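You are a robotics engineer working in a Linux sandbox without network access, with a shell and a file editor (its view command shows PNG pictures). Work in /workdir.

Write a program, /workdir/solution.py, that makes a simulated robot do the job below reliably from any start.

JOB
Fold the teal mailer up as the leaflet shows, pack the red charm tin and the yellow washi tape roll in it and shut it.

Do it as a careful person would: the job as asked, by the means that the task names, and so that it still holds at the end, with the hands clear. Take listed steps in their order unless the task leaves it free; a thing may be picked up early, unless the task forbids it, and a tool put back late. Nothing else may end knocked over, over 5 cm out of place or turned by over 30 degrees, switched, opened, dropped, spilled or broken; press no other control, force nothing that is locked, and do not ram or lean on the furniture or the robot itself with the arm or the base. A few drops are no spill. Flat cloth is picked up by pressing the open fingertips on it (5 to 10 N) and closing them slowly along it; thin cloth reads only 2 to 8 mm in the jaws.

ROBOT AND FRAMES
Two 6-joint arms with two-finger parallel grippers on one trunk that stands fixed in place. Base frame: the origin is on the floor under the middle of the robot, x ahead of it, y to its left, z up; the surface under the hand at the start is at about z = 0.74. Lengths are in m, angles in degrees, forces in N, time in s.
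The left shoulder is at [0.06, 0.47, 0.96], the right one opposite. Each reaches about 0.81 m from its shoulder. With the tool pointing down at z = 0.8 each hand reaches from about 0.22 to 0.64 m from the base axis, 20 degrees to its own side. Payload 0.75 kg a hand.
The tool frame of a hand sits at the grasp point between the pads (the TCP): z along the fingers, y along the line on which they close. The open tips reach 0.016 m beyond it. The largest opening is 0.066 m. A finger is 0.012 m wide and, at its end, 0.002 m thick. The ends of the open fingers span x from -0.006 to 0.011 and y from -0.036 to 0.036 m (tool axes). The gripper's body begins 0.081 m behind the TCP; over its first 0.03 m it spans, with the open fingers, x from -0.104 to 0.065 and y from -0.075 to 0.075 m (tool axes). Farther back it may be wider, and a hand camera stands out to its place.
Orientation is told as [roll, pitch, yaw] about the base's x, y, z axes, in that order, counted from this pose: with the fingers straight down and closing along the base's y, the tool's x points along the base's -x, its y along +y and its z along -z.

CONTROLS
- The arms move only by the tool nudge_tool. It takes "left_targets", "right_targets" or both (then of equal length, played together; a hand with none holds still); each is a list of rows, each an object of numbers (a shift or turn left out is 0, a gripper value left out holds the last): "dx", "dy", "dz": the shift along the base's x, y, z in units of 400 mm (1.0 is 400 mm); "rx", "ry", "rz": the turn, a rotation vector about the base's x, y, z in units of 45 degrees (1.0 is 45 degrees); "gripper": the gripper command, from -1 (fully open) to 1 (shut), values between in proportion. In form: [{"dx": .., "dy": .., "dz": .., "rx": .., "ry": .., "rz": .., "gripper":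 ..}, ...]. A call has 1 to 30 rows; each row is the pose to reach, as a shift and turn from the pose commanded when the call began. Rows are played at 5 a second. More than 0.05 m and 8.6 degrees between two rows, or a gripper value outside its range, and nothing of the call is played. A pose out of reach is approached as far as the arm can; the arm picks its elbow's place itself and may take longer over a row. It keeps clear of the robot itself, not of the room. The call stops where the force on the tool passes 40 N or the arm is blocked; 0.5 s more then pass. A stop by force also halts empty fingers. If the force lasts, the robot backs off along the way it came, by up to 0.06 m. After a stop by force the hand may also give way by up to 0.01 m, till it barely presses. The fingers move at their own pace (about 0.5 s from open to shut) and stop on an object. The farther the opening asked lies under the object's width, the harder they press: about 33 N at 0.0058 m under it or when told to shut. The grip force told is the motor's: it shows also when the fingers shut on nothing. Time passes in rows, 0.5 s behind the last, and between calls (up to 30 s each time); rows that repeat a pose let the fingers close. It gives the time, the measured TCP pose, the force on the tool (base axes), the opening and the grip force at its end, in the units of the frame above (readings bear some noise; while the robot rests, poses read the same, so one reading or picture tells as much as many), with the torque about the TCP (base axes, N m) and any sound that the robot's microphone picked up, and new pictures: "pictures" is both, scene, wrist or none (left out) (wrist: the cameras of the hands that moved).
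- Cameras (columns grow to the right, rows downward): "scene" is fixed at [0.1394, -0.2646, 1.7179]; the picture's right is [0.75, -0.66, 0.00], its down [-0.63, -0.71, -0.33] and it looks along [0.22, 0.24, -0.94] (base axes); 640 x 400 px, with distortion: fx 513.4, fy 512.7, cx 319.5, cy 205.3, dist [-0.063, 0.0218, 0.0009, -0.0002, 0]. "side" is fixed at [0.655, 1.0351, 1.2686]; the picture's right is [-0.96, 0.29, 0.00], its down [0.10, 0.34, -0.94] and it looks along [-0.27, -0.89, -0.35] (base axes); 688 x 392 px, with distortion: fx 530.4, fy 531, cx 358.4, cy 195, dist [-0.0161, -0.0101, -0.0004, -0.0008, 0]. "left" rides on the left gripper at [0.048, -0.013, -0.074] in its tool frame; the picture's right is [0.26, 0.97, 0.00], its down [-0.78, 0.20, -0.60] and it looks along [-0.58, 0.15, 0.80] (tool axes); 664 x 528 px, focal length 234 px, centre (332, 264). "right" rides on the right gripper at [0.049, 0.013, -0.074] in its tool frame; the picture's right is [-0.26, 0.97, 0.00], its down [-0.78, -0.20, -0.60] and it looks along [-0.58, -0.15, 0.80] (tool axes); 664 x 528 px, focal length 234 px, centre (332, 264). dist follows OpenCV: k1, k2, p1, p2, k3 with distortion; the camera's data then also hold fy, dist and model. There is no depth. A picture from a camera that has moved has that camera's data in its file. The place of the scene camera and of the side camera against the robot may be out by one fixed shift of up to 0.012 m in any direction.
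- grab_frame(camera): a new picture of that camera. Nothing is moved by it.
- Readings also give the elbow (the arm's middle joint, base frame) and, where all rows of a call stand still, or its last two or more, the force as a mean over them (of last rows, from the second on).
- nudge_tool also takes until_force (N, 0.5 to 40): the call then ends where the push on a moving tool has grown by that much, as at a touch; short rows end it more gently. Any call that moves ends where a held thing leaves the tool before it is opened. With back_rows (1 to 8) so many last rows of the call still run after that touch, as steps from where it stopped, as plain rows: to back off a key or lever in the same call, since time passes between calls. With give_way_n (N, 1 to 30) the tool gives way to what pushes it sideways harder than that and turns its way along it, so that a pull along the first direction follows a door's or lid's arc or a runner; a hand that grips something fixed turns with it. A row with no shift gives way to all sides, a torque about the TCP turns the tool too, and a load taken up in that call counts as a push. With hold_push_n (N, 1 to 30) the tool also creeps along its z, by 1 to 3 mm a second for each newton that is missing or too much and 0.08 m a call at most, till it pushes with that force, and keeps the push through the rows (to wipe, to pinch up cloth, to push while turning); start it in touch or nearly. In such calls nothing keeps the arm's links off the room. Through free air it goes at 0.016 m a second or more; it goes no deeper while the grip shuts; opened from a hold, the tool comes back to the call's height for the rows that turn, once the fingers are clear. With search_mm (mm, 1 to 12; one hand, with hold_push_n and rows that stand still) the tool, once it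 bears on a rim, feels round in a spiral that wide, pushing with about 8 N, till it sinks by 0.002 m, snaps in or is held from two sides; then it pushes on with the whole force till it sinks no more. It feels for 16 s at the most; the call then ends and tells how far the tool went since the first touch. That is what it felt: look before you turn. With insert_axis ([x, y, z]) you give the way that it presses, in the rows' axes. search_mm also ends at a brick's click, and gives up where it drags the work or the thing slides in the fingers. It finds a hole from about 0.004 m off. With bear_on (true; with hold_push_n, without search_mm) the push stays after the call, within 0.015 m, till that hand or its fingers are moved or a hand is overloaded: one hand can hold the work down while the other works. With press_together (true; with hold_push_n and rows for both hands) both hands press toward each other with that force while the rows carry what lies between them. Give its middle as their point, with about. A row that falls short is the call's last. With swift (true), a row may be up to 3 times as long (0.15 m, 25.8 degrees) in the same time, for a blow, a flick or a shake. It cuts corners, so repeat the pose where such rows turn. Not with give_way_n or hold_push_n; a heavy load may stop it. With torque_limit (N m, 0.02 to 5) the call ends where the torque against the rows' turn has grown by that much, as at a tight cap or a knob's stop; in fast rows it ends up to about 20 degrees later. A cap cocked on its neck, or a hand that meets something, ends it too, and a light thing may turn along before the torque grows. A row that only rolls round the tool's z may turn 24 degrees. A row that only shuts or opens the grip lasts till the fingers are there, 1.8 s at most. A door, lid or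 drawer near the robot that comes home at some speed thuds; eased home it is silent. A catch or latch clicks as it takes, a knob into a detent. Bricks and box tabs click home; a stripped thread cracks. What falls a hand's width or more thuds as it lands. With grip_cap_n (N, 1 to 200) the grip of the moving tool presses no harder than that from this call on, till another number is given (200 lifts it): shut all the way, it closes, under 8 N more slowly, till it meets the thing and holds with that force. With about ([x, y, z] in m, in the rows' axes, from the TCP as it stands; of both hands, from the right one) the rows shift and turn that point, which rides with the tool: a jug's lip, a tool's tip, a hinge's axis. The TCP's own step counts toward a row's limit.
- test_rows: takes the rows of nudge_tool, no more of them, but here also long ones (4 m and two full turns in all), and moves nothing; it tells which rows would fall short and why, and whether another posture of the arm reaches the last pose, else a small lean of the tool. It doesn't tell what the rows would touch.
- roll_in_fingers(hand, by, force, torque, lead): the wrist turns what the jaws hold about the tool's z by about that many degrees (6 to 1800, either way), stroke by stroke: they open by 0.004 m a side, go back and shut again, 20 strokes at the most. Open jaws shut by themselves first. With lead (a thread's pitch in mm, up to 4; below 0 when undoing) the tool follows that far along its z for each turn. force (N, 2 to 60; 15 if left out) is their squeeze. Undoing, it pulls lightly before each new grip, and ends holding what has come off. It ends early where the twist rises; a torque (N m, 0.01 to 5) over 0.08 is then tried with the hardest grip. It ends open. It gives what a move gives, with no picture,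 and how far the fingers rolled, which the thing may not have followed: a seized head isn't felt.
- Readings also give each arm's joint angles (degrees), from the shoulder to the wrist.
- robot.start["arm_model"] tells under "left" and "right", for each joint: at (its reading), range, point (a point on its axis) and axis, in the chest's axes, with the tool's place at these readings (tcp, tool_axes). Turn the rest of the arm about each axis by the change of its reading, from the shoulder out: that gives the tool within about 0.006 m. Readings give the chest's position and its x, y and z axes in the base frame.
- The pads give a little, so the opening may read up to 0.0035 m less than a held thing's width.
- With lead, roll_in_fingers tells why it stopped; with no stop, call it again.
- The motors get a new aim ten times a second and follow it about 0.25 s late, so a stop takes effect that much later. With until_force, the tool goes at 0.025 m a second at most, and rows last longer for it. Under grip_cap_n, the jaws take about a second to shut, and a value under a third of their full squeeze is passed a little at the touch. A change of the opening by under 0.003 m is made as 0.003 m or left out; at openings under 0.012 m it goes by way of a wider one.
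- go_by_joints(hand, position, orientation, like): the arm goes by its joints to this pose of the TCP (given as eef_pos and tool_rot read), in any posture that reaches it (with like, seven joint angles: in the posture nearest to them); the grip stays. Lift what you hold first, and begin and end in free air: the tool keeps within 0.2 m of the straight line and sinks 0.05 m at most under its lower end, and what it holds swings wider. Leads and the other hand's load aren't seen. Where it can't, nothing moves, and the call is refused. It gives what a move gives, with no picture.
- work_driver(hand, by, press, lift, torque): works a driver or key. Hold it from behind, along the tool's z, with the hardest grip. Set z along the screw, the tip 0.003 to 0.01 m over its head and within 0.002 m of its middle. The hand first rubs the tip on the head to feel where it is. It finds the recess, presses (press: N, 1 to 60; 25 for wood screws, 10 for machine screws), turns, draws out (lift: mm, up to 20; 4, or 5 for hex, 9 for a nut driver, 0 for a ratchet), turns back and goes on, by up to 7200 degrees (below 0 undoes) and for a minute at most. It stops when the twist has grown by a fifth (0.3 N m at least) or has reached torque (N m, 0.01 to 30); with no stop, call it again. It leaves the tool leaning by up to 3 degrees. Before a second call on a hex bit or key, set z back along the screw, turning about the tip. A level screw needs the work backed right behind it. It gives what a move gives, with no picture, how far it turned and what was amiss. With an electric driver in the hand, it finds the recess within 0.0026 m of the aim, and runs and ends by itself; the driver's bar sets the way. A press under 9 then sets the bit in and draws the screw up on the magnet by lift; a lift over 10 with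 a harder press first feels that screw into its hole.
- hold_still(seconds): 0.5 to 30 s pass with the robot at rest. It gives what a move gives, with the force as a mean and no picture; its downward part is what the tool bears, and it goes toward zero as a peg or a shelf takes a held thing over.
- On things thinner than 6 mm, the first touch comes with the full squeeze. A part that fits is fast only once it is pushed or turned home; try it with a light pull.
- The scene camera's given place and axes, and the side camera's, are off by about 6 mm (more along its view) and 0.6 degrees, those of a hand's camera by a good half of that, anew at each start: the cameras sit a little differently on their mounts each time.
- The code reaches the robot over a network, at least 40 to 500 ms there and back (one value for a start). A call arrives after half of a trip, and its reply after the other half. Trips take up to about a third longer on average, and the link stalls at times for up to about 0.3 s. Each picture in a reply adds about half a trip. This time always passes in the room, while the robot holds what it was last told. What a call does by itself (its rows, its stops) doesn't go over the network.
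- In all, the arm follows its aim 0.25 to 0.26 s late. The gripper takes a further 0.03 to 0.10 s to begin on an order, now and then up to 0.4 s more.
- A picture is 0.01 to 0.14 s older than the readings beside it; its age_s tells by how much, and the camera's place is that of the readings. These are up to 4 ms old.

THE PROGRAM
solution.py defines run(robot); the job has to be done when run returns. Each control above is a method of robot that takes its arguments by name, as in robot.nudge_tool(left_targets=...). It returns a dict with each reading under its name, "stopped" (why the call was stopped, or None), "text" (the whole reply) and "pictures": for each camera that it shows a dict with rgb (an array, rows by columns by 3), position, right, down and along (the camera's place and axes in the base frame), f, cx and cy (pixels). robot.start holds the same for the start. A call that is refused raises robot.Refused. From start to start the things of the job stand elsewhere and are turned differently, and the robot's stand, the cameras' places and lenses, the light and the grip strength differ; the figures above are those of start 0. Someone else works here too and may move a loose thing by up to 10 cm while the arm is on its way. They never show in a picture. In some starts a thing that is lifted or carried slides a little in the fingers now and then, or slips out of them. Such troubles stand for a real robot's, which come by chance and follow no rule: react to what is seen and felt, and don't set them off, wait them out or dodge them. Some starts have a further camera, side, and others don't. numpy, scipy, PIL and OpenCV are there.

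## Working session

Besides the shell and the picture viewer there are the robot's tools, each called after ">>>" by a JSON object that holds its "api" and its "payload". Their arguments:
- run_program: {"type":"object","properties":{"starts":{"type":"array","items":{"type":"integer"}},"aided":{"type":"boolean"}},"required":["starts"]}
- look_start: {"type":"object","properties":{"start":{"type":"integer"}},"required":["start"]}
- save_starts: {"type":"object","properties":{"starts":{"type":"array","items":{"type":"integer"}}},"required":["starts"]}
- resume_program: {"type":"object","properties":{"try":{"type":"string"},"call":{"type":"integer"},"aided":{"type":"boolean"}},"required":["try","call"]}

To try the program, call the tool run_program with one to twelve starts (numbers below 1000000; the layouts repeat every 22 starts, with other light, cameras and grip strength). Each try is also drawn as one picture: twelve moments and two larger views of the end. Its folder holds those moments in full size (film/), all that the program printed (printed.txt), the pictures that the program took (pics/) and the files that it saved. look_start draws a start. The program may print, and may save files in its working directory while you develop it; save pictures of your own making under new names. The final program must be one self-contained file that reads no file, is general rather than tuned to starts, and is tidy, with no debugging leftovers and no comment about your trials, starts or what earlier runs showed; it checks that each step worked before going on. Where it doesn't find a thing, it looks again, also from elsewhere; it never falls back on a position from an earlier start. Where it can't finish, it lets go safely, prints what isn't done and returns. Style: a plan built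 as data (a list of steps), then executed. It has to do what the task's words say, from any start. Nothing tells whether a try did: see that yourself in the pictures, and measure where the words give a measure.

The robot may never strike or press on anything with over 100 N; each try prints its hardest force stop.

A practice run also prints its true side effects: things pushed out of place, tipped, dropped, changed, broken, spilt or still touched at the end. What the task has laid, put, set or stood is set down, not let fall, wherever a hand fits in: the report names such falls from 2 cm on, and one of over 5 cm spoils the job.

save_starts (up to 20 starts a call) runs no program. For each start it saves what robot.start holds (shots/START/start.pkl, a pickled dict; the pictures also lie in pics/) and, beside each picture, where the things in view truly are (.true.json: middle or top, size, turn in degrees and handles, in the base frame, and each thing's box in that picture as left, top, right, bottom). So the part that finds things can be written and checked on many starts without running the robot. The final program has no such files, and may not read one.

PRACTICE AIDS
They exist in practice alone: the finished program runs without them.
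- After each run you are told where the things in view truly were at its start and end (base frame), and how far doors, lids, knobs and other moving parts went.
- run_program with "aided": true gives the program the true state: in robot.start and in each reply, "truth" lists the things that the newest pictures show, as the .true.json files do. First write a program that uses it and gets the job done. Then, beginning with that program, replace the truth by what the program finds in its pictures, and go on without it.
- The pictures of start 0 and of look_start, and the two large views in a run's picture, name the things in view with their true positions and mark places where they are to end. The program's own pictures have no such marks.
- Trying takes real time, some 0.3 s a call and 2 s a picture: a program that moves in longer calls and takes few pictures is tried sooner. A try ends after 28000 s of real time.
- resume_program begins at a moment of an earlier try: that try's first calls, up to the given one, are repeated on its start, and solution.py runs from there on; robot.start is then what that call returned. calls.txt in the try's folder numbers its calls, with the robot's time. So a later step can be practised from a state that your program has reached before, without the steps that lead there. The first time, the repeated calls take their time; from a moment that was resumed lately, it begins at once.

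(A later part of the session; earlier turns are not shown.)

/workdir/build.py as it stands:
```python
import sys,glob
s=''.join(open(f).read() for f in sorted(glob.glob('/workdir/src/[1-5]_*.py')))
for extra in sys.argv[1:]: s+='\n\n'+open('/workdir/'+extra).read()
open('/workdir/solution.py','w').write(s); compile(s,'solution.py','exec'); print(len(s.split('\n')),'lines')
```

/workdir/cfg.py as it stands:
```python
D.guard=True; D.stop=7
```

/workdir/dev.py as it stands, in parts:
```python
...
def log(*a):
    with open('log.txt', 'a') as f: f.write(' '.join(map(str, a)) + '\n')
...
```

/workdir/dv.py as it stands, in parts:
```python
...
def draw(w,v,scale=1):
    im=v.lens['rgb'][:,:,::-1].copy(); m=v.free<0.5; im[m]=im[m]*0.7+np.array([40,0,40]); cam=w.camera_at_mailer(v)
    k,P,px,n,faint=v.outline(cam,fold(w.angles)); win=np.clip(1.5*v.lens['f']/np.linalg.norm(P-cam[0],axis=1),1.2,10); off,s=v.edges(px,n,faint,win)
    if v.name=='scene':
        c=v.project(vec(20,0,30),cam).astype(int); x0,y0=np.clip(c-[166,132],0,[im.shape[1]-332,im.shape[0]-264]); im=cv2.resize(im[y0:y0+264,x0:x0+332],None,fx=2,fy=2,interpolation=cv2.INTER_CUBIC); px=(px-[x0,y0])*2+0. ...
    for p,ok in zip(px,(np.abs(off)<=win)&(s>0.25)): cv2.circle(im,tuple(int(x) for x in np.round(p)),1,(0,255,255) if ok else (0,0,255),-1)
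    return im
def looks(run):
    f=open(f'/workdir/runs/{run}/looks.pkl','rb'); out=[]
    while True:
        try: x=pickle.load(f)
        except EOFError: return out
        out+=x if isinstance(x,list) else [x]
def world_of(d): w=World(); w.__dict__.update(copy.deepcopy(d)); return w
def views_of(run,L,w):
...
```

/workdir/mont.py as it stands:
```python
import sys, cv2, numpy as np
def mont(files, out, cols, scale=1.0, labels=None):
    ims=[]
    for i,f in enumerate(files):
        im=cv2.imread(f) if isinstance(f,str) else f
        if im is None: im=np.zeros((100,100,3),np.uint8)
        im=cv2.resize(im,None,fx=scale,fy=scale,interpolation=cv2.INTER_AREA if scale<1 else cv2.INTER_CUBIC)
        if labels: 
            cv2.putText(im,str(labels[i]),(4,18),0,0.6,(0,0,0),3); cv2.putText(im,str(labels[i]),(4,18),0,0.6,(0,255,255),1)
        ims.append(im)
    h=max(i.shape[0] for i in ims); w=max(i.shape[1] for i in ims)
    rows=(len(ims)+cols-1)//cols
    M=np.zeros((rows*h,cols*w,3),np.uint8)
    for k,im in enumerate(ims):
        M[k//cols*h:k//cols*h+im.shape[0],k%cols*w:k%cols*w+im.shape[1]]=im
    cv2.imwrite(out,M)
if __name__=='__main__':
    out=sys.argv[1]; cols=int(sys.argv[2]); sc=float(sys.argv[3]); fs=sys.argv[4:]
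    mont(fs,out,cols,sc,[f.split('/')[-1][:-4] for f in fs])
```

```bash
cd /workdir && cat > lg.sh <<'E'
#!/bin/bash
# compact log: lg.sh RUN [from_call]
for r in "$@"; do echo "== $r"; grep -E "LOOK|PRINT|####|GUARD|STOP|REFUSED|SPOT.*(left|right)|heard" runs/$r/log.txt | grep -v -E "^[0-9]{1,2} LOOK" | cut -c1-210; done
E
chmod +x lg.sh; ./lg.sh 055_start19 055_start0 055_start7; grep === runs/055_start{19,0,7}/log.txt | tail -22
```

```text
== 055_start19
##### 0 find the mailer
##### 1 calibrate the hands
##### 2 move the red charm tin out of the way
31 SPOT red right 0.48 398,-300 err 0,0
39 SPOT red right 0.88 398,-300 err -1,0
39 SPOT red right 0.88 398,-300 err -1,0
41 SPOT red right 0.91 398,-300 err 0,0
60 SPOT red right 0.90 368,-355 err -1,0
##### 3 move the yellow washi tape roll out of the way
64 SPOT yel left 0.75 407,370 err -5,0
##### 4 tip the back wall up
107 LOOK slr 307,12,4 err [-1.6, -0.8, 0.1] ag [0.8, 0.89, 0.72] 1.4s B=40 eRB=19(20)
##### 5 raise the back wall
127 LOOK slr 408,2,1 err [-1.6, -0.4, 0.1] ag [0.84, 0.85, 0.73] 1.8s B=84 eLB=-1(-8) eRB=2(2)
   GUARD left back ear
##### 6 raise the front wall
133 LOOK r 410,0,1 err [-1.0, 0.0, 0.0] ag [0.81] 0.4s F=2(1)
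142 LOOK r 409,-1,1 err [-1.0, -0.1, 0.2] ag [0.81] 0.3s F=1(0)
151 LOOK r 408,-1,1 err [-1.8, -0.4, 0.3] ag [0.74] 0.4s F=9(9)
164 LOOK slr 412,0,1 err [-1.1, -0.2, 0.3] ag [0.84, 0.92, 0.7] 2.0s F=87 eLF=-17(-17) eRF=-11(-11)
PRINT finished
== 055_start0
##### 0 find the mailer
##### 1 calibrate the hands
##### 2 move the red charm tin out of the way
39 SPOT red right 0.92 360,-358 err -2,2
##### 3 move the yellow washi tape roll out of the way
41 SPOT yel left 0.94 324,251 err -4,4
52 SPOT yel right 0.45 354,328 err -4,-2
56 SPOT yel left 0.94 352,332 err -4,3
##### 4 tip the back wall up
##### 5 raise the back wall
119 LOOK slr 406,1,2 err [-2.4, 2.4, 0.0] ag [0.83, 0.81, 0.74] 2.0s B=84 eLB=-3(-9) eRB=2(2)
   GUARD left back ear
##### 6 raise the front wall
125 LOOK r 407,2,2 err [-3.0, 4.7, -0.1] ag [0.83] 0.4s F=2(1)
134 LOOK r 407,1,2 err [-3.0, 4.5, 0.0] ag [0.75] 0.4s F=13(13)
147 LOOK slr 408,-1,3 err [-2.7, 2.7, 0.6] ag [0.81, 0.77, 0.78] 2.1s F=89 eLF=-14(-14) eRF=-14(-14)
PRINT finished
== 055_start7
##### 0 find the mailer
##### 1 calibrate the hands
##### 2 move the red charm tin out of the way
31 SPOT red right 0.87 447,-248 err 4,-2
31 SPOT red right 0.87 447,-248 err 4,-2
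33 SPOT red right 0.92 446,-247 err 4,-1
52 SPOT red right 0.90 366,-356 err 2,0
##### 3 move the yellow washi tape roll out of the way
56 SPOT yel left 0.91 417,428 err 11,-2
##### 4 tip the back wall up
112 LOOK slr 313,17,4 err [6.6, -0.1, -0.9] ag [0.82, 0.86, 0.82] 1.6s B=26 eRB=38(38)
125 LOOK slr 302,9,0 err [5.9, -0.3, -0.6] ag [0.84, 0.86, 0.8] 0.8s 
131 LOOK r 302,9,0 err [6.5, 1.1, -0.6] ag [0.83] 0.4s eRB=37(39)
146 LOOK slr 305,9,2 err [6.3, -0.4, -0.6] ag [0.81, 0.84, 0.81] 1.4s B=41 eRB=48(48)
##### 5 raise the back wall
166 LOOK slr 415,4,-2 err [5.9, -1.4, -0.7] ag [0.84, 0.82, 0.72] 2.2s B=83 eLB=-2(-7) eRB=7(6)
##### 6 raise the front wall
172 LOOK r 415,2,-1 err [4.8, -1.1, -0.5] ag [0.79] 0.4s F=-2(1) eLB=-2(-7)
181 LOOK r 415,1,-1 err [4.7, -1.1, -0.3] ag [0.78] 0.4s F=7(11) eLB=-2(-7)
194 LOOK slr 419,1,-1 err [5.8, -1.9, -0.5] ag [0.87, 0.86, 0.73] 1.7s F=88 eLF=-15(-16) eRF=-15(-16)
PRINT finished
runs/055_start19/log.txt:=== 52 surveyed
runs/055_start19/log.txt:=== 77 surveyed
runs/055_start19/log.txt:=== 107 surveyed
runs/055_start19/log.txt:=== 127 surveyed
runs/055_start19/log.txt:=== 164 surveyed
runs/055_start0/log.txt:=== 10 surveyed
runs/055_start0/log.txt:=== 31 surveyed
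runs/055_start0/log.txt:=== 52 surveyed
runs/055_start0/log.txt:=== 69 surveyed
runs/055_start0/log.txt:=== 99 surveyed
runs/055_start0/log.txt:=== 119 surveyed
runs/055_start0/log.txt:=== 147 surveyed
runs/055_start7/log.txt:=== 10 surveyed
runs/055_start7/log.txt:=== 31 surveyed
runs/055_start7/log.txt:=== 44 surveyed
runs/055_start7/log.txt:=== 69 surveyed
runs/055_start7/log.txt:=== 82 surveyed
runs/055_start7/log.txt:=== 112 surveyed
runs/055_start7/log.txt:=== 125 surveyed
runs/055_start7/log.txt:=== 146 surveyed
runs/055_start7/log.txt:=== 166 surveyed
runs/055_start7/log.txt:=== 194 surveyed
```

```bash
cd /workdir && awk '$1>=82 && $1<=112' runs/055_start7/log.txt | cut -c1-170; echo; awk '$1>=77 && $1<=104' runs/055_start19/log.txt | cut -c1-170; printf "055_start19/state164.pkl\n055_start0/state147.pkl\n055_start7/state194.pkl\n" > resume.txt; echo "D.guard=True; D.stop=17" > cfg.py; python3 build.py dev.py cfg.py
```

```text
82 LOOK slr 307,14,-1 err [6.5, -0.3, -0.8] ag [0.81, 0.85, 0.79] 0.8s 
83 144s hold_down/jump left | -7,0,1  |  
84 146s tip_back_wall/hold_down l:e(-1,-1,0) w0 8N | -7,0,1  |  
85 148s hold/touch l:e(-1,-3,3) w0 3N | -7,0,1  |  
86 149s hold/touch l:e(-1,-1,3) w0 18N | -6,-1,1  |  
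87 152s prise/jump right | -6,-1,1  |  
88 LOOK r 308,15,-1 err [6.8, 1.5, -1.2] ag [0.88] 0.4s eRB=1(0)
89 154s tip_back_wall/prise l:e(0,0,0) w0 20N r:e(-1,-1,1) w66 3N | -7,-2,1  |  
90 155s prise/touch l:e(0,0,0) w0 22N r:e(-1,0,-1) w66 4N | -7,-2,1  |  
91 157s prise/touch l:e(0,0,0) w0 19N r:e(-2,0,1) w66 18N | -7,-2,1  |  
92 159s tip_back_wall/prise l:e(0,0,0) w0 20N r:e(-1,2,0) w66 16N | -7,-2,1  |  
93 160s tip_back_wall/prise l:e(0,0,0) w0 20N r:e(1,-1,1) w66 9N | -7,-2,1  | eRB=14 
94 162s tip_back_wall/prise l:e(0,0,0) w0 19N r:e(1,-1,2) w66 7N | -7,-2,1  | eRB=27 
95 164s tip_back_wall/prise l:e(0,0,0) w0 19N r:e(1,-3,4) w66 5N | -7,-2,1  | eRB=41 
96 166s tip_back_wall/prise l:e(1,0,0) w0 23N r:e(1,-1,1) w66 11N | -7,-2,2  | eRB=16 
97 LOOK r 308,15,-1 err [7.5, 1.5, -1.6] ag [0.88] 0.3s eRB=12(16)
98 169s tip_back_wall/jump right | -7,-2,2  |  
99 170s tip_back_wall/touch l:e(1,0,0) w0 23N r:e(-1,-1,1) w66 6N | -7,-2,2  |  
100 172s tip_back_wall/touch l:e(1,0,0) w0 21N r:e(-1,1,3) w64 27N | -7,-2,2  |  
101 176s carry_out/tip_back_wall l:e(5,2,0) w0 21N r:e(12,9,0) w66 12N | -1,2,6  | B=5 eRB=44 
102 181s carry_out/tip_back_wall l:e(5,2,0) w0 20N r:e(9,9,-3) w66 8N | -1,2,6  | B=53 eRB=99 
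103 184s carry_out/tip_back_wall  | -1,2,6  | B=27 eRB=51 
104 189s carry_out/tip_back_wall l:e(5,2,0) w0 21N r:e(1,-1,0) w66 9N | -1,2,6  | eRB=38 
105 191s leave/release l:e(1,0,2) w0 8N | -2,2,6  |  
106 194s tip_back_wall/leave l:e(-1,-1,0) w0 7N | -2,2,6  |  
107 196s stand_off/jump left | -2,2,6  |  
108 198s stand_off/grip l:e(0,-1,0) w66 2N | -2,2,6  |  
109 200s stand_off/jump right | -2,2,6  |  
112 LOOK slr 313,17,4 err [6.6, -0.1, -0.9] ag [0.82, 0.86, 0.82] 1.6s B=26 eRB=38(38)

77 LOOK slr 303,10,0 err [-0.9, -0.5, 0.0] ag [0.8, 0.88, 0.75] 0.7s 
78 100s hold_down/jump left | 1,0,0  |  
79 102s tip_back_wall/hold_down l:e(-1,0,0) w0 7N | 1,0,0  |  
80 103s hold/touch l:e(0,-2,3) w0 3N | 1,0,0  |  
81 104s hold/touch l:e(-1,1,2) w0 17N | 1,0,0  |  
82 106s prise/jump right | 1,0,0  |  
83 LOOK r 304,10,0 err [-0.4, -0.3, -0.0] ag [0.89] 0.4s eRB=0(0)
84 108s tip_back_wall/prise l:e(0,0,0) w0 23N r:e(0,0,2) w66 3N | 0,0,0  |  
85 109s prise/touch l:e(0,0,0) w0 22N r:e(0,0,1) w66 4N | 0,0,0  |  
86 110s prise/touch l:e(0,0,0) w0 22N r:e(-2,1,2) w66 22N | 1,0,0  |  
87 112s tip_back_wall/prise l:e(0,-1,0) w0 15N r:e(0,0,0) w66 18N | 1,-1,0  |  
88 113s tip_back_wall/prise l:e(0,-1,0) w0 17N r:e(2,-1,2) w66 9N | 1,-1,0  | eRB=13 
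89 114s tip_back_wall/prise l:e(0,-1,0) w0 16N r:e(2,-1,2) w66 7N | 1,-1,0  | eRB=26 
90 116s tip_back_wall/prise l:e(0,-1,0) w0 16N r:e(2,-1,1) w66 6N | 1,-1,0  | eRB=37 
91 118s tip_back_wall/prise l:e(0,-1,0) w0 18N r:e(-1,0,0) w66 11N | 1,-1,0  | eRB=13 
92 LOOK r 304,9,0 err [-0.6, 0.2, 0.4] ag [0.89] 0.3s eRB=9(13)
93 120s tip_back_wall/jump right | 1,0,0  |  
94 122s tip_back_wall/touch l:e(0,-1,0) w0 18N r:e(-1,0,0) w66 7N | 1,0,0  |  
95 123s tip_back_wall/touch l:e(0,-1,0) w0 17N r:e(0,1,3) w64 31N | 1,0,0  |  
96 126s carry_out/tip_back_wall l:e(3,1,0) w0 19N r:e(9,8,0) w66 14N | 5,3,4  | B=4 eRB=43 
97 132s carry_out/tip_back_wall l:e(3,1,0) w0 20N r:e(17,13,-2) w66 12N | 5,3,4  | B=86 eRB=37 
98 134s carry_out/tip_back_wall  | 5,3,4  |  
99 139s carry_out/tip_back_wall l:e(3,1,0) w0 23N r:e(1,0,1) w66 9N | 5,3,4  | B=41 eRB=20 
100 140s leave/release l:e(0,1,0) w0 7N | 5,4,4  |  
101 143s tip_back_wall/leave l:e(0,-1,0) w0 6N | 5,4,4  |  
102 144s stand_off/jump left | 5,4,4  |  
103 146s stand_off/grip l:e(0,-1,0) w66 5N | 5,4,4  |  
104 148s stand_off/jump right | 5,4,4  |  
1473 lines
```

>>> {"api": "resume_program", "payload": {"try": "055_start19", "call": 164, "aided": true}}

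```text
start 19: the program ran to its end; ended at 909 s after 357 calls; force stops 0; side effects: none; picture: runs/056_start19/film.png
truly, at the start (base frame, m): teal mailer middle [0.351, 0.036, 0.741], turned -95.0 degrees; red charm tin middle [0.399, -0.3, 0.749], turned -104.0 degrees; teal mailer inside top [0.355, 0.035, 0.743], turned -95.0 degrees; yellow washi tape roll middle [0.412, 0.369, 0.748], turned -105.0 degrees; teal mailer left wall top middle [0.363, 0.186, 0.741], turned to 0.0 degrees (shut 90.0, open 0.0); teal mailer left inner wall middle [0.366, 0.218, 0.741], turned to 0.0 degrees (shut 90.0, open 0.0); teal mailer left outer wall middle [0.361, 0.153, 0.741], turned to -0.0 degrees (shut 90.0, open 0.0); teal mailer left back ear middle [0.444, 0.138, 0.741], turned to 0.0 degrees (shut 90.0, open 0.0); teal mailer left front ear middle [0.275, 0.152, 0.741], turned to -0.0 degrees (shut 90.0, open 0.0); teal mailer left lid wing middle [0.53, 0.12, 0.741], turned to 0.0 degrees (shut 90.0, open 0.0); teal mailer back wall middle [0.437, 0.029, 0.741], turned to -0.0 degrees (shut 90.0, open 0.0); teal mailer front wall middle [0.265, 0.043, 0.741], turned to 0.0 degrees (shut 90.0, open 0.0); teal mailer right wall top middle [0.338, -0.115, 0.741], turned to 0.0 degrees (shut 90.0, open 0.0); teal mailer right inner wall middle [0.336, -0.147, 0.741], turned to 0.0 degrees (shut 90.0, open 0.0); teal mailer right outer wall middle [0.341, -0.082, 0.741], turned to -0.0 degrees (shut 90.0, open 0.0); teal mailer right front ear middle [0.257, -0.067, 0.741], turned to -0.0 degrees (shut 90.0, open 0.0)
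truly, at the end (base frame, m): teal mailer middle [0.359, -0.003, 0.741], turned -88.0 degrees; red charm tin middle [0.364, -0.01, 0.752], turned 2.0 degrees; teal mailer inside top [0.363, -0.003, 0.743], turned -88.0 degrees; yellow washi tape roll middle [0.363, 0.038, 0.751], turned 169.0 degrees; teal mailer right wall top middle [0.364, -0.128, 0.79], turned to 53.4 degrees (shut 90.0, open 0.0); teal mailer left wall top middle [0.355, 0.123, 0.79], turned to 52.3 degrees (shut 90.0, open 0.0); teal mailer right inner wall middle [0.363, -0.099, 0.802], turned to 59.7 degrees (shut 90.0, open 0.0); teal mailer left inner wall middle [0.356, 0.094, 0.802], turned to 61.3 degrees (shut 90.0, open 0.0); teal mailer right outer wall middle [0.363, -0.11, 0.764], turned to 50.0 degrees (shut 90.0, open 0.0); teal mailer left lid wing middle [0.436, 0.093, 0.855], turned to 44.3 degrees (shut 90.0, open 0.0); teal mailer left outer wall middle [0.356, 0.105, 0.764], turned to 50.0 degrees (shut 90.0, open 0.0); teal mailer right front ear middle [0.329, -0.089, 0.771], turned to 89.0 degrees (shut 90.0, open 0.0); teal mailer right lid wing middle [0.457, -0.098, 0.85], turned to -0.8 degrees (shut 90.0, open 0.0); teal mailer left front ear middle [0.323, 0.08, 0.771], turned to 91.8 degrees (shut 90.0, open 0.0); teal mailer right back ear middle [0.405, -0.089, 0.776], turned to 82.6 degrees (shut 90.0, open 0.0); teal mailer left back ear middle [0.398, 0.086, 0.776], turned to 84.9 degrees (shut 90.0, open 0.0)
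truly, parts that move: teal mailer left wall top turns from 90 (shut) to 0 (open) degrees: 0 at the start, -0.4 to 98.1 on the way, 52.3 at the end; teal mailer left inner wall turns from 90 (shut) to 0 (open) degrees: 0 at the start, -1.3 to 111.6 on the way, 61.3 at the end; teal mailer left outer wall turns from 90 (shut) to 0 (open) degrees: -0 at the start, -0.1 to 90.8 on the way, 50 at the end; teal mailer left back ear turns from 90 (shut) to 0 (open) degrees: 0 at the start, -8.1 to 145.8 on the way, 84.9 at the end; teal mailer left front ear turns from 90 (shut) to 0 (open) degrees: -0 at the start, -39.5 to 169.5 on the way, 91.8 at the end; teal mailer left lid wing turns from 90 (shut) to 0 (open) degrees: 0 at the start, -0.1 to 54.7 on the way, 44.3 at the end; teal mailer back wall turns from 90 (shut) to 0 (open) degrees: -0 at the start, -0 to 145.1 on the way, 71.2 at the end; teal mailer front wall turns from 90 (shut) to 0 (open) degrees: 0 at the start, 0 to 149.7 on the way, 86.6 at the end
Not done: fold the left wing in
```

```bash
cd /workdir && ./lg.sh 056_start19 && grep -E "===" runs/056_start19/log.txt | tr '\n' ' '
```

```text
== 056_start19
##### 6 raise the front wall
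##### 7 fold the right ears in
191 LOOK slr 421,0,10 err [-1.7, -0.5, 0.4] ag [0.81, 0.92, 0.77] 1.8s F=74 B=80 eRF=93(94) eRB=82(82)
##### 8 fold the left ears in
204 LOOK slr 416,-5,3 err [-1.3, -0.2, -0.1] ag [0.81, 0.91, 0.78] 0.7s 
228 LOOK slr 425,-7,3 err [-0.9, -0.2, 0.3] ag [0.91, 0.9, 0.86] 1.8s F=77 B=79 eLF=97(99) eLB=87(84)
##### 9 straighten the walls
248 LOOK slr 428,-5,3 err [-1.3, 0.2, 0.4] ag [0.88, 0.9, 0.82] 1.2s F=90 B=85
##### 10 roll the left side wall in
261 LOOK slr 415,-2,1 err [-0.9, 0.4, -0.2] ag [0.88, 0.89, 0.81] 0.6s 
267 LOOK l 416,1,1 err [-2.1, 1.0, 0.6] ag [0.94] 0.3s tL=-1(-0) iL=-1(0)
277 LOOK l 416,2,0 err [-1.5, 0.7, 0.1] ag [0.93] 0.5s tL=-6(12) iL=19(-1)
287 LOOK l 416,2,0 err [-1.5, 1.0, 0.1] ag [0.94] 0.5s tL=-2(14) iL=18(0)
308 LOOK l 423,0,-1 err [-0.2, 1.8, 0.4] ag [0.77] 0.2s eLF=97(90) eLB=84(90) tL=85(69) iL=95(109)
   GUARD left front ear
318 LOOK slr 421,0,0 err [-0.8, -0.1, 0.7] ag [0.87, 0.8, 0.78] 1.8s eLF=82(90) eLB=100(90) oL=99(90) tL=96(70) iL=92(109)
   GUARD left front ear
   GUARD left back ear
   GUARD left outer
##### 11 roll the right side wall in
324 LOOK r 420,-1,0 err [-1.8, 0.3, 1.0] ag [0.89] 0.4s tL=96(69) iL=92(109) tR=0(-0) iR=-0(0)
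334 LOOK r 420,-3,0 err [-2.3, 0.2, 0.1] ag [0.92] 0.5s tL=96(69) iL=92(109) tR=-4(6) iR=18(8)
344 LOOK r 419,-3,0 err [-1.9, -0.1, -0.0] ag [0.9] 0.5s tL=96(70) iL=92(109) tR=-1(8) iR=18(10)
360 613s fold_side/roll_side r:e(2,-1,5) w20 4N | 8,3,1  | Lid=-0 eRF=90 tR=73 iR=100 STOP stopped in row 3 (right hand): the held thing left the tool; the commanded pose is now the measured 
366 LOOK r 426,-3,1 err [-0.4, -1.5, 0.6] ag [0.71] 0.2s tL=93(70) eRB=81(90) tR=85(70) iR=95(109)
   GUARD right back ear
376 LOOK slr 425,-2,0 err [-0.1, 0.6, 0.4] ag [0.84, 0.86, 0.59] 1.6s eLB=95(90) tL=93(70) iL=89(107) wL=-2(1) eRF=77(90) eRB=77(90) oR=88(90) tR=82(70) iR=96(109)
   GUARD right front ear
   GUARD right back ear
##### 12 pack the red charm tin
376 SPOT red left 0.43 370,-350 err 1,6
384 SPOT red right 0.90 368,-355 err 0,0
396 LOOK slr 347,-6,2 err [-1.7, 1.2, 0.8] ag [0.67, 0.78, 0.71] 0.8s eLB=94(84) oL=89(52) tL=93(54) iL=89(63) tR=81(70) iR=96(109)
   GUARD left back ear
   GUARD left outer
404 SPOT red right 0.90 369,-355 err 0,0
406 SPOT red right 0.90 369,-356 err 0,-1
418 LOOK slr 348,-6,2 err [-1.4, 0.6, 0.7] ag [0.75, 0.8, 0.69] 0.5s tL=94(54) iL=89(63) tR=81(70) iR=95(109)
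##### 13 pack the yellow washi tape roll
422 SPOT yel left 0.74 407,370 err -5,0
422 SPOT yel left 0.74 407,370 err -5,0
424 SPOT yel left 0.96 409,372 err -3,2
436 LOOK slr 347,-4,1 err [-0.9, -0.1, 0.2] ag [0.75, 0.81, 0.73] 0.5s tL=94(46) iL=89(66) tR=80(70) iR=95(108)
436 SPOT yel right 0.69 352,42 err -2,6
##### 14 crease the tuck flap
449 LOOK slr 364,-3,1 err [1.9, 0.2, 0.1] ag [0.57, 0.51, 0.66] 1.5s T=58 tL=94(46) iL=89(66) eRB=90(84) oR=88(51) tR=81(55) iR=96(62)
   GUARD right back ear
   GUARD right outer
##### 15 fold the left wing in
467 LOOK slr 359,-3,3 err [-0.3, 0.1, 0.7] ag [0.65, 0.68, 0.5] 1.1s tL=94(54) iL=89(66) wL=29(30) tR=80(55) iR=96(62)
485 LOOK slr 359,-3,2 err [0.1, 0.1, 0.4] ag [0.43, 0.42, 0.46] 3.9s tL=94(52) iL=89(61) wL=86(45) tR=81(53) iR=96(60)
   GUARD left wing
503 LOOK slr 359,-3,3 err [0.3, 0.3, 0.5] ag [0.49, 0.44, 0.48] 3.9s tL=94(52) iL=89(61) wL=13(44) tR=81(53) iR=96(60)
   GUARD left wing
521 LOOK slr 362,-2,3 err [2.6, 0.6, 0.9] ag [0.57, 0.63, 0.55] 1.2s tL=94(52) iL=89(61) wL=35(44) tR=81(53) iR=96(60)
   GUARD left wing
PRINT Not done: fold the left wing in
=== 191 surveyed === 204 surveyed === 228 surveyed === 248 surveyed === 261 surveyed === 318 surveyed === 376 surveyed === 396 surveyed === 418 surveyed === 436 surveyed === 449 surveyed === 467 surveyed === 485 surveyed === 503 surveyed === 521 surveyed 
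```

View /workdir/runs/056_start19/film.png

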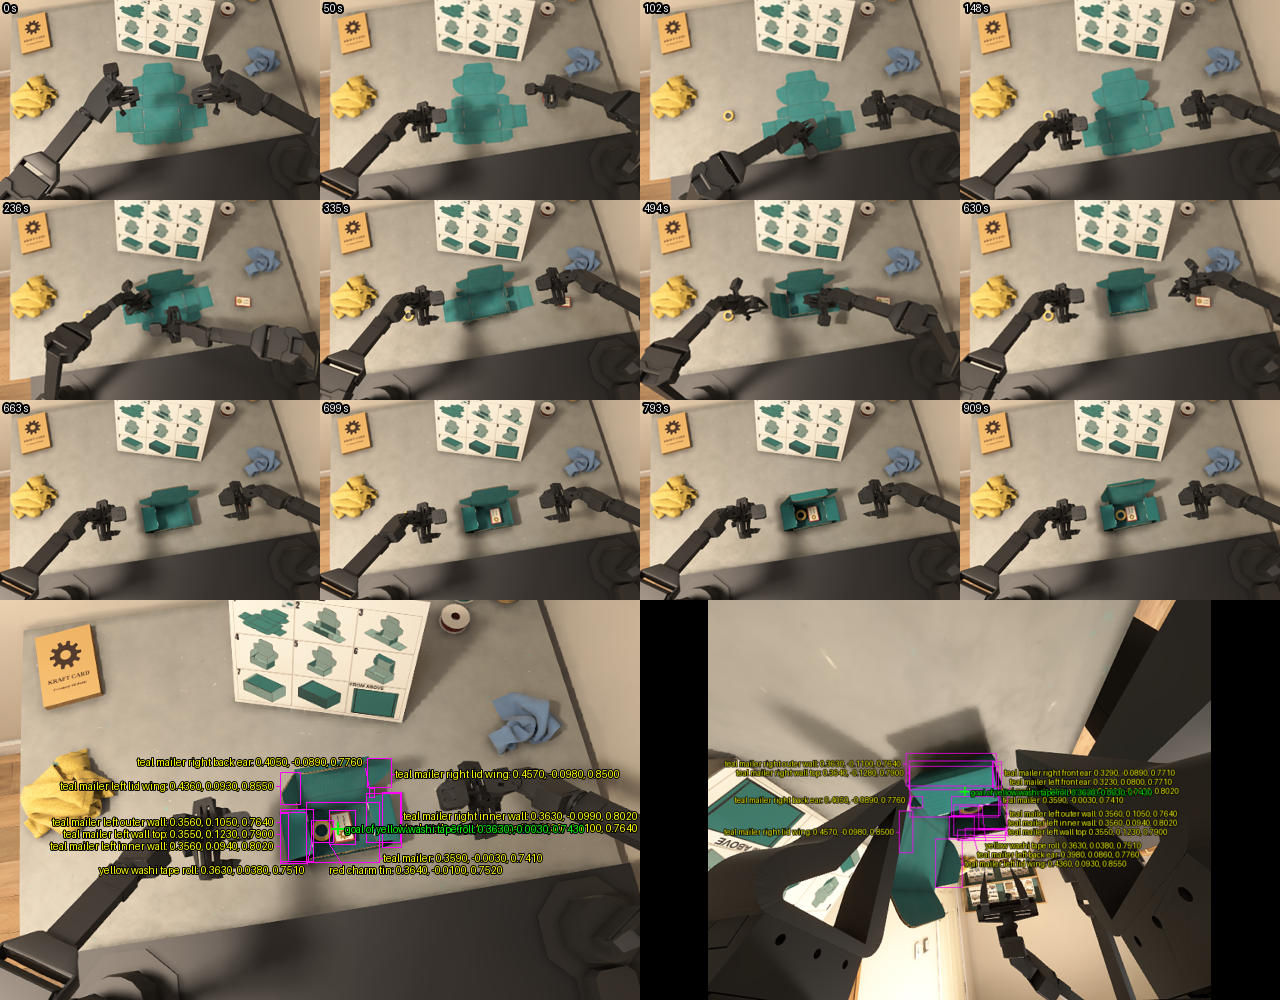

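```bash
cd /workdir && awk '$1>=287 && $1<=314' runs/056_start19/log.txt | cut -c1-150; echo; awk '$1>=349 && $1<=371' runs/056_start19/log.txt | cut -c1-150; grep -n -A22 -E "def (seat|roll)" steps.py | cut -c1-220
```

```text
287 LOOK l 416,2,0 err [-1.5, 1.0, 0.1] ag [0.94] 0.5s tL=-2(14) iL=18(0)
288 483s fold_side/raise_side l:e(0,0,1) w66 6N r:e(-2,-6,0) w0 16N | 2,-1,0  |  
289 489s fold_side/raise_side l:e(-1,0,0) w41 12N r:e(-2,-6,0) w0 15N | 2,-1,0  | eLB=93 oL=91 tL=27 iL=5 
290 491s fold_side/raise_side  | 2,-1,0  |  
291 494s fold_side/raise_side l:e(0,0,0) w50 9N r:e(-2,-6,0) w0 17N | 2,-1,0  | eLB=84 oL=46 tL=15 iL=1 
292 496s fold_side/roll_side l:e(0,-1,1) w66 7N r:e(-2,-6,0) w0 16N | 2,-1,0  |  
293 499s fold_side/roll_side l:e(3,4,0) w66 11N r:e(-2,-6,0) w0 15N | 2,-1,0  | B=82 eLF=102 eLB=94 oL=91 tL=38 iL=9 
294 501s roll_side/rolling l:e(2,4,-3) w63 8N r:e(-2,-5,0) w0 17N | 2,-1,0  | tL=70 
295 503s roll_side/rolling l:e(2,1,1) w63 3N r:e(-2,-6,0) w0 18N | 2,-1,0  | eLF=101 tL=78 iL=11 
296 505s roll_side/rolling l:e(2,2,2) w63 3N r:e(-2,-5,0) w0 17N | 2,-1,0  | eLF=99 tL=87 iL=17 
297 507s roll_side/rolling l:e(1,2,-1) w55 9N r:e(-1,-4,0) w0 17N | 3,-3,0  | B=84 tL=91 iL=32 
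298 508s leave/release r:e(1,-1,1) w0 8N | 3,-4,0  | eLF=97 eLB=90 tL=93 
299 511s roll_side/leave r:e(0,0,0) w0 9N | 3,-4,0  | iL=30 
300 513s roll_side/rolling l:e(-2,-2,0) w44 7N | 7,-6,3  | eLF=93 tL=98 iL=41 
301 515s roll_side/rolling l:e(-2,-3,0) w36 7N | 7,-5,2  | B=86 oL=89 iL=52 
302 516s roll_side/rolling l:e(-1,-4,2) w27 6N | 7,-6,1  | eLF=90 iL=62 
303 518s fold_side/roll_side l:e(0,-5,5) w21 10N | 7,-6,1  | tL=84 iL=82 
304 519s fold_side/roll_side l:e(1,-4,5) w14 6N | 7,-5,0  | tL=72 iL=102 
305 521s fold_side/roll_side l:e(2,-4,5) w8 11N | 7,-6,0  | tL=70 iL=110 
306 522s roll_side/grip l:e(1,-2,4) w18 8N | 7,-4,-1  |  
307 523s fold_side/roll_side l:e(0,0,1) w18 6N | 7,-4,-1  |  
308 LOOK l 423,0,-1 err [-0.2, 1.8, 0.4] ag [0.77] 0.2s eLF=97(90) eLB=84(90) tL=85(69) iL=95(109)
309 526s fold_side/seat_side l:e(0,0,0) w0 7N | 0,-2,0  |  
310 528s fold_side/seat_side l:e(1,-1,-1) w0 21N | 0,-3,0  |  
311 530s fold_side/seat_side l:e(1,0,1) w0 9N | -1,0,0  |  
312 532s stand_off/jump left | -1,0,0  |  
313 533s stand_off/grip l:e(0,0,0) w66 6N | -1,0,0  |  
314 535s stand_off/jump right | -1,0,0  |  

349 591s fold_side/roll_side l:e(-4,-8,0) w0 17N r:e(-1,0,1) w66 7N | 2,1,0  |  
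350 594s fold_side/roll_side l:e(-4,-7,0) w0 15N r:e(2,3,0) w66 11N | 2,1,0  | eRB=92 oR=90 tR=27 iR=22 
351 596s roll_side/rolling l:e(-4,-7,0) w0 15N r:e(2,4,-3) w63 10N | 2,1,0  | tR=61 
352 598s roll_side/rolling l:e(-4,-7,0) w0 15N r:e(1,2,-1) w63 3N | 2,1,0  | tR=71 
353 600s roll_side/rolling l:e(-4,-7,0) w0 15N r:e(0,1,0) w63 3N | 2,1,0  | eRB=90 tR=86 
354 601s roll_side/rolling l:e(-4,-7,0) w0 16N r:e(-1,0,-1) w57 9N | 2,1,0  | tR=95 iR=28 
355 603s leave/release l:e(3,-1,4) w0 10N | 2,1,0  |  
356 605s roll_side/leave l:e(0,0,0) w0 8N | 2,1,-1  |  
357 607s roll_side/rolling r:e(-2,-2,0) w44 8N | 7,4,-3  | tR=99 iR=40 
358 609s roll_side/rolling r:e(-2,-2,0) w36 8N | 8,1,-2  | iR=51 
359 610s roll_side/rolling r:e(-2,-5,3) w27 9N | 7,4,-2  | iR=60 
360 613s fold_side/roll_side r:e(2,-1,5) w20 4N | 8,3,1  | Lid=-0 eRF=90 tR=73 iR=100 STOP stopped in row 3 (right hand): the held thing left the tool
361 614s fold_side/roll_side r:e(3,-1,5) w20 13N | 8,3,1  |  
362 615s fold_side/roll_side r:e(2,-4,5) w14 11N | 7,2,1  |  
363 616s fold_side/roll_side r:e(2,-3,5) w8 12N | 7,2,0  | tR=70 iR=110 
364 618s roll_side/grip r:e(2,-3,5) w18 5N | 7,2,0  |  
365 620s fold_side/roll_side r:e(-1,1,-2) w18 6N | 7,2,0  |  
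366 LOOK r 426,-3,1 err [-0.4, -1.5, 0.6] ag [0.71] 0.2s tL=93(70) eRB=81(90) tR=85(70) iR=95(109)
367 622s fold_side/seat_side r:e(-1,0,-2) w0 8N | 0,2,-1  |  
368 624s fold_side/seat_side r:e(-1,-2,0) w0 26N | 0,2,-1  |  
369 626s fold_side/seat_side r:e(0,1,-3) w0 10N | -1,0,-1  |  
370 628s stand_off/jump left | -1,0,-1  |  
371 630s stand_off/grip l:e(1,0,2) w66 4N | -1,0,-1  |  
138:def roll_point(beta,s,tilt,u,outer=89.7,f=0):
139-    p=V(u,82,60.6)+rot(X,beta)@V(0,1.5,s); R=side_R(tilt); gap=np.clip((outer-p[1])/R[1,1],0,66)
140-    return W(p,R,opening(gap),-gap/2,F=f*V(0,-cs(beta),-sn(beta))*[1,0,1])
141-ROLL=[(75,36,48,-22),(90,38,41,-20),(105,42,33,-17),(120,46,24,-13),(135,49,14,-12),(148,51,5,-11),(158,52,0,-10)]
142-def side_up(b,h,H):
143-    m=lambda w: for_hand(h,w)
144-    b.go(**{h:m([strip_point(10,140,42,66,1),strip_point(1.2,136,42,66,1)])},**H(),step=12,rest=0)
145-    for seg in (((1.5,115,42,66),(5,98,42,66)),((15,86,42,66),(40,82,40,60)),((70,80,38,50),(98,80,38,40))):
146-        ws=m([strip_point(*p,1,1+p[0]/100) for p in seg]); b.go(**{h:ws},**H(ws[-1]['F']),step=9); b.show(f'u{seg[-1][0]}',[h])
147-    b.wait(2)
148-    b.go(**{h:m([strip_point(a,r,42,50,1) for a,r in ((70,85),(45,95),(30,140))])},**H(),step=14,rest=0); b.show('rest',[])
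149-def side_roll(b,h,H):
150-    m=lambda w: for_hand(h,w)
151-    b.go(**{h:m([strip_point(36,125,50,66,-1),strip_point(42,95,50,66,-1)])},**H(),step=14,rest=0)
152-    ws=m([strip_point(a,80,50,66,-1,1+a/100,u) for a,u in ((55,-17),(80,-20),(105,-24))]); b.go(**{h:ws},**H(ws[-1]['F']),step=8); b.show('over',[h])
153-    for p in ROLL:
154-        w=m(roll_point(*p,f=2.5)); b.go(**{h:w},**H(),step=5,astep=3); b.show(f'r{p[0]} %.0f z%.0f'%(b.last[h+'_width']*1000,b.tip(h,w['y'])[2]),[h])
155-        assert np.abs(b.lag(h)).max()<18
156-        if p[0]==120:
157-            H.release(); o=other(h); b.go(**{o:[shift(b,o,V(0,SGN[o]*25,75)),shift(b,o,V(0,SGN[o]*140,90))]},rest=0); H=dict
158-def side_click(b,h):
159-    m=lambda w: for_hand(h,w); R=side_R(0)
160-    for gap in (20,13,6):
--
164:def seat(b,h):
165-    m=lambda w: for_hand(h,w); R=side_R(42); w=W((-25,59,55),R,1)
166-    b.go(**{h:m([moved(w,(0,5,35)),moved(w,(0,0,8))])},rest=0)
167-    b.go(**{h:m(moved(w,(0,0,0),F=-Z*12))},step=4,rest=3); b.show(f'z{b.tip(h)[2]:.1f}',[h])
168-    b.go(**{h:m([moved(w,(0,0,25)),W((-25,170,110),R,1)])},rest=0)
169-def side(b,h):
170-    o=other(h); so=SGN[o]; b.snap('scene'); b.frame()
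171-    H=Holder(b,o,(-6,so*13,3),lean(o,so*100,24,180),up=90)
172-    side_lift(b,h,H); side_up(b,h,H); side_roll(b,h,H); side_click(b,h)
173-BOX={'B':88,'F':89,'eLF':90,'eLB':90,'eRF':90,'eRB':90,'oL':90,'tL':81,'iL':99,'oR':90,'tR':81,'iR':99}
174-def lid_point(L,a,w,d,off=0):
175-    """a point of the left wing: a along the lid, d from the wing's crease, off from its outer face"""
176-    return V(58.5,0,60.5)+rot(-Y,L-2)@V(-d*sn(w)+off*cs(w),77+d*cs(w)+off*sn(w),a)
177-def wing_point(w,L=0,a=27,d=30,**k):
178-    t=np.clip(w/148,0,1)
179-    return W(lid_point(L,a,w,d,3.5),lean('left',54+62*t,64,26+8*t),1,**k)
180-def wing(b,h,H,top=150,hold=5):
181-    key='w'+h[0].upper(); m=lambda w: for_hand(h,w); w=wing_point(-25,0,d=32)
182-    b.jump(h,m(moved(w,(15,70,15),g=None))); b.go(**{h:m([moved(w,(10,45,8)),w])},**H(),step=12,rest=0)
183-    ws=m([wing_point(e,L,F=V(-cs(e),-sn(e),0)*(0.7+3.5*e/150)) for e,L in ((0,0),(30,4),(60,4),(90,0),(120,-4),(top,-8))])
184-    for seg in (ws[:2],ws[2:4],ws[4:]):
185-        b.go(**{h:seg},**H(seg[-1]['F']),step=8); b.show('w',[h])
186-    b.wait(hold); b.show('held',[h]); w=wing_point(55)
```

```bash
cd /workdir && sed -n 158,163p steps.py; grep -l "click" runs/0[34]*/printed.txt | while read f; do echo $f; grep -B5 -A2 "click" $f | cut -c1-230 | head -24; done | head -90
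```

```text
def side_click(b,h):
    m=lambda w: for_hand(h,w); R=side_R(0)
    for gap in (20,13,6):
        b.go(**{h:m(W((-10,min(89.7-gap/2,85),11),R,opening(gap)))},astep=2,rest=2); b.show(f'v{gap} %.1f %.0fN z%.0f'%(b.last[h+'_width']*1000,b.last[h+'_grasp_force'],b.tip(h)[2]),[h])
    b.go(**{h:[shift(b,h,0*Z,opening(g)) for g in (12,18,18)]}); b.go(**{h:shift(b,h,Z*65)}); b.snap('scene'); b.frame(); b.show('out',[])
    seat(b,h)
runs/039_start19/printed.txt
166 out||0,0,1 y0|F=86 eLB=90 eLF=90 iL=101 oL=90 tL=78 eRF=91
  ! heard: click, click
169 N3 z63.7|l:e(1,1,3) F(1,-2,-7)18|0,0,1 y0|B=87 iL=99 tL=80
170 N7 z63.5|l:e(1,1,3) F(1,-1,-11)24|0,0,1 y0|
runs/040_start19/printed.txt
212 r158 28 z17|r:e(-1,5,3) F(-2,-3,3)11|8,6,1 y-3|iR=59
213 v20 21.6 8N z17|r:e(1,5,6) F(-3,-4,2)11|8,7,1 y-2|eRF=89 iR=78 oR=89 tR=87
214 v13 15.1 11N z18|r:e(2,6,7) F(0,-1,-4)8|7,7,2 y-1|iR=99 tR=74
215 v6 8.7 14N z17|r:e(2,5,6) F(0,-1,-2)7|4,7,2 y2 t1|iR=106
218 out||0,0,1 y0|iR=100 tR=79
  ! heard: click, click
220 z64.1|r:e(0,0,3) F(0,0,-5)13|0,0,1 y0|iR=98 tR=82
222 end|l:e(0,2,1) F(0,-1,-3)4 r:e(2,0,0) F(-2,-1,0)10|0,-1,1 y0|
runs/043_start19/printed.txt
  ! heard: click, click
220 z63.2|r:e(-1,-2,5) F(4,3,-17)38|0,0,1 y0|F=88 iL=99 oL=90 tL=80 eRB=90 eRF=90 iR=87 oR=90 tR=93
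93.4 87.0
```

```bash
cd /workdir && cat > sl.py <<'E'
exec(open('dv.py').read())
import sys
# sl.py RUN N... : overlays of logged looks (after state)
run=sys.argv[1]; ims=[]; raw='raw' in sys.argv
for L in looks(run):
    if str(L.get('n')) in sys.argv[2:]:
        w=world_of(L['after'])
        for v in views_of(run,L,w): ims.append(v.lens['rgb'][:,:,::-1].copy() if raw and v.name!='scene' else draw(w,v))
mont(ims,'v/a.png',min(3,len(ims)),1 if len(ims)<3 else 0.8)
E
python3 sl.py 056_start19 308 366 318
```

```text
(no output)
```

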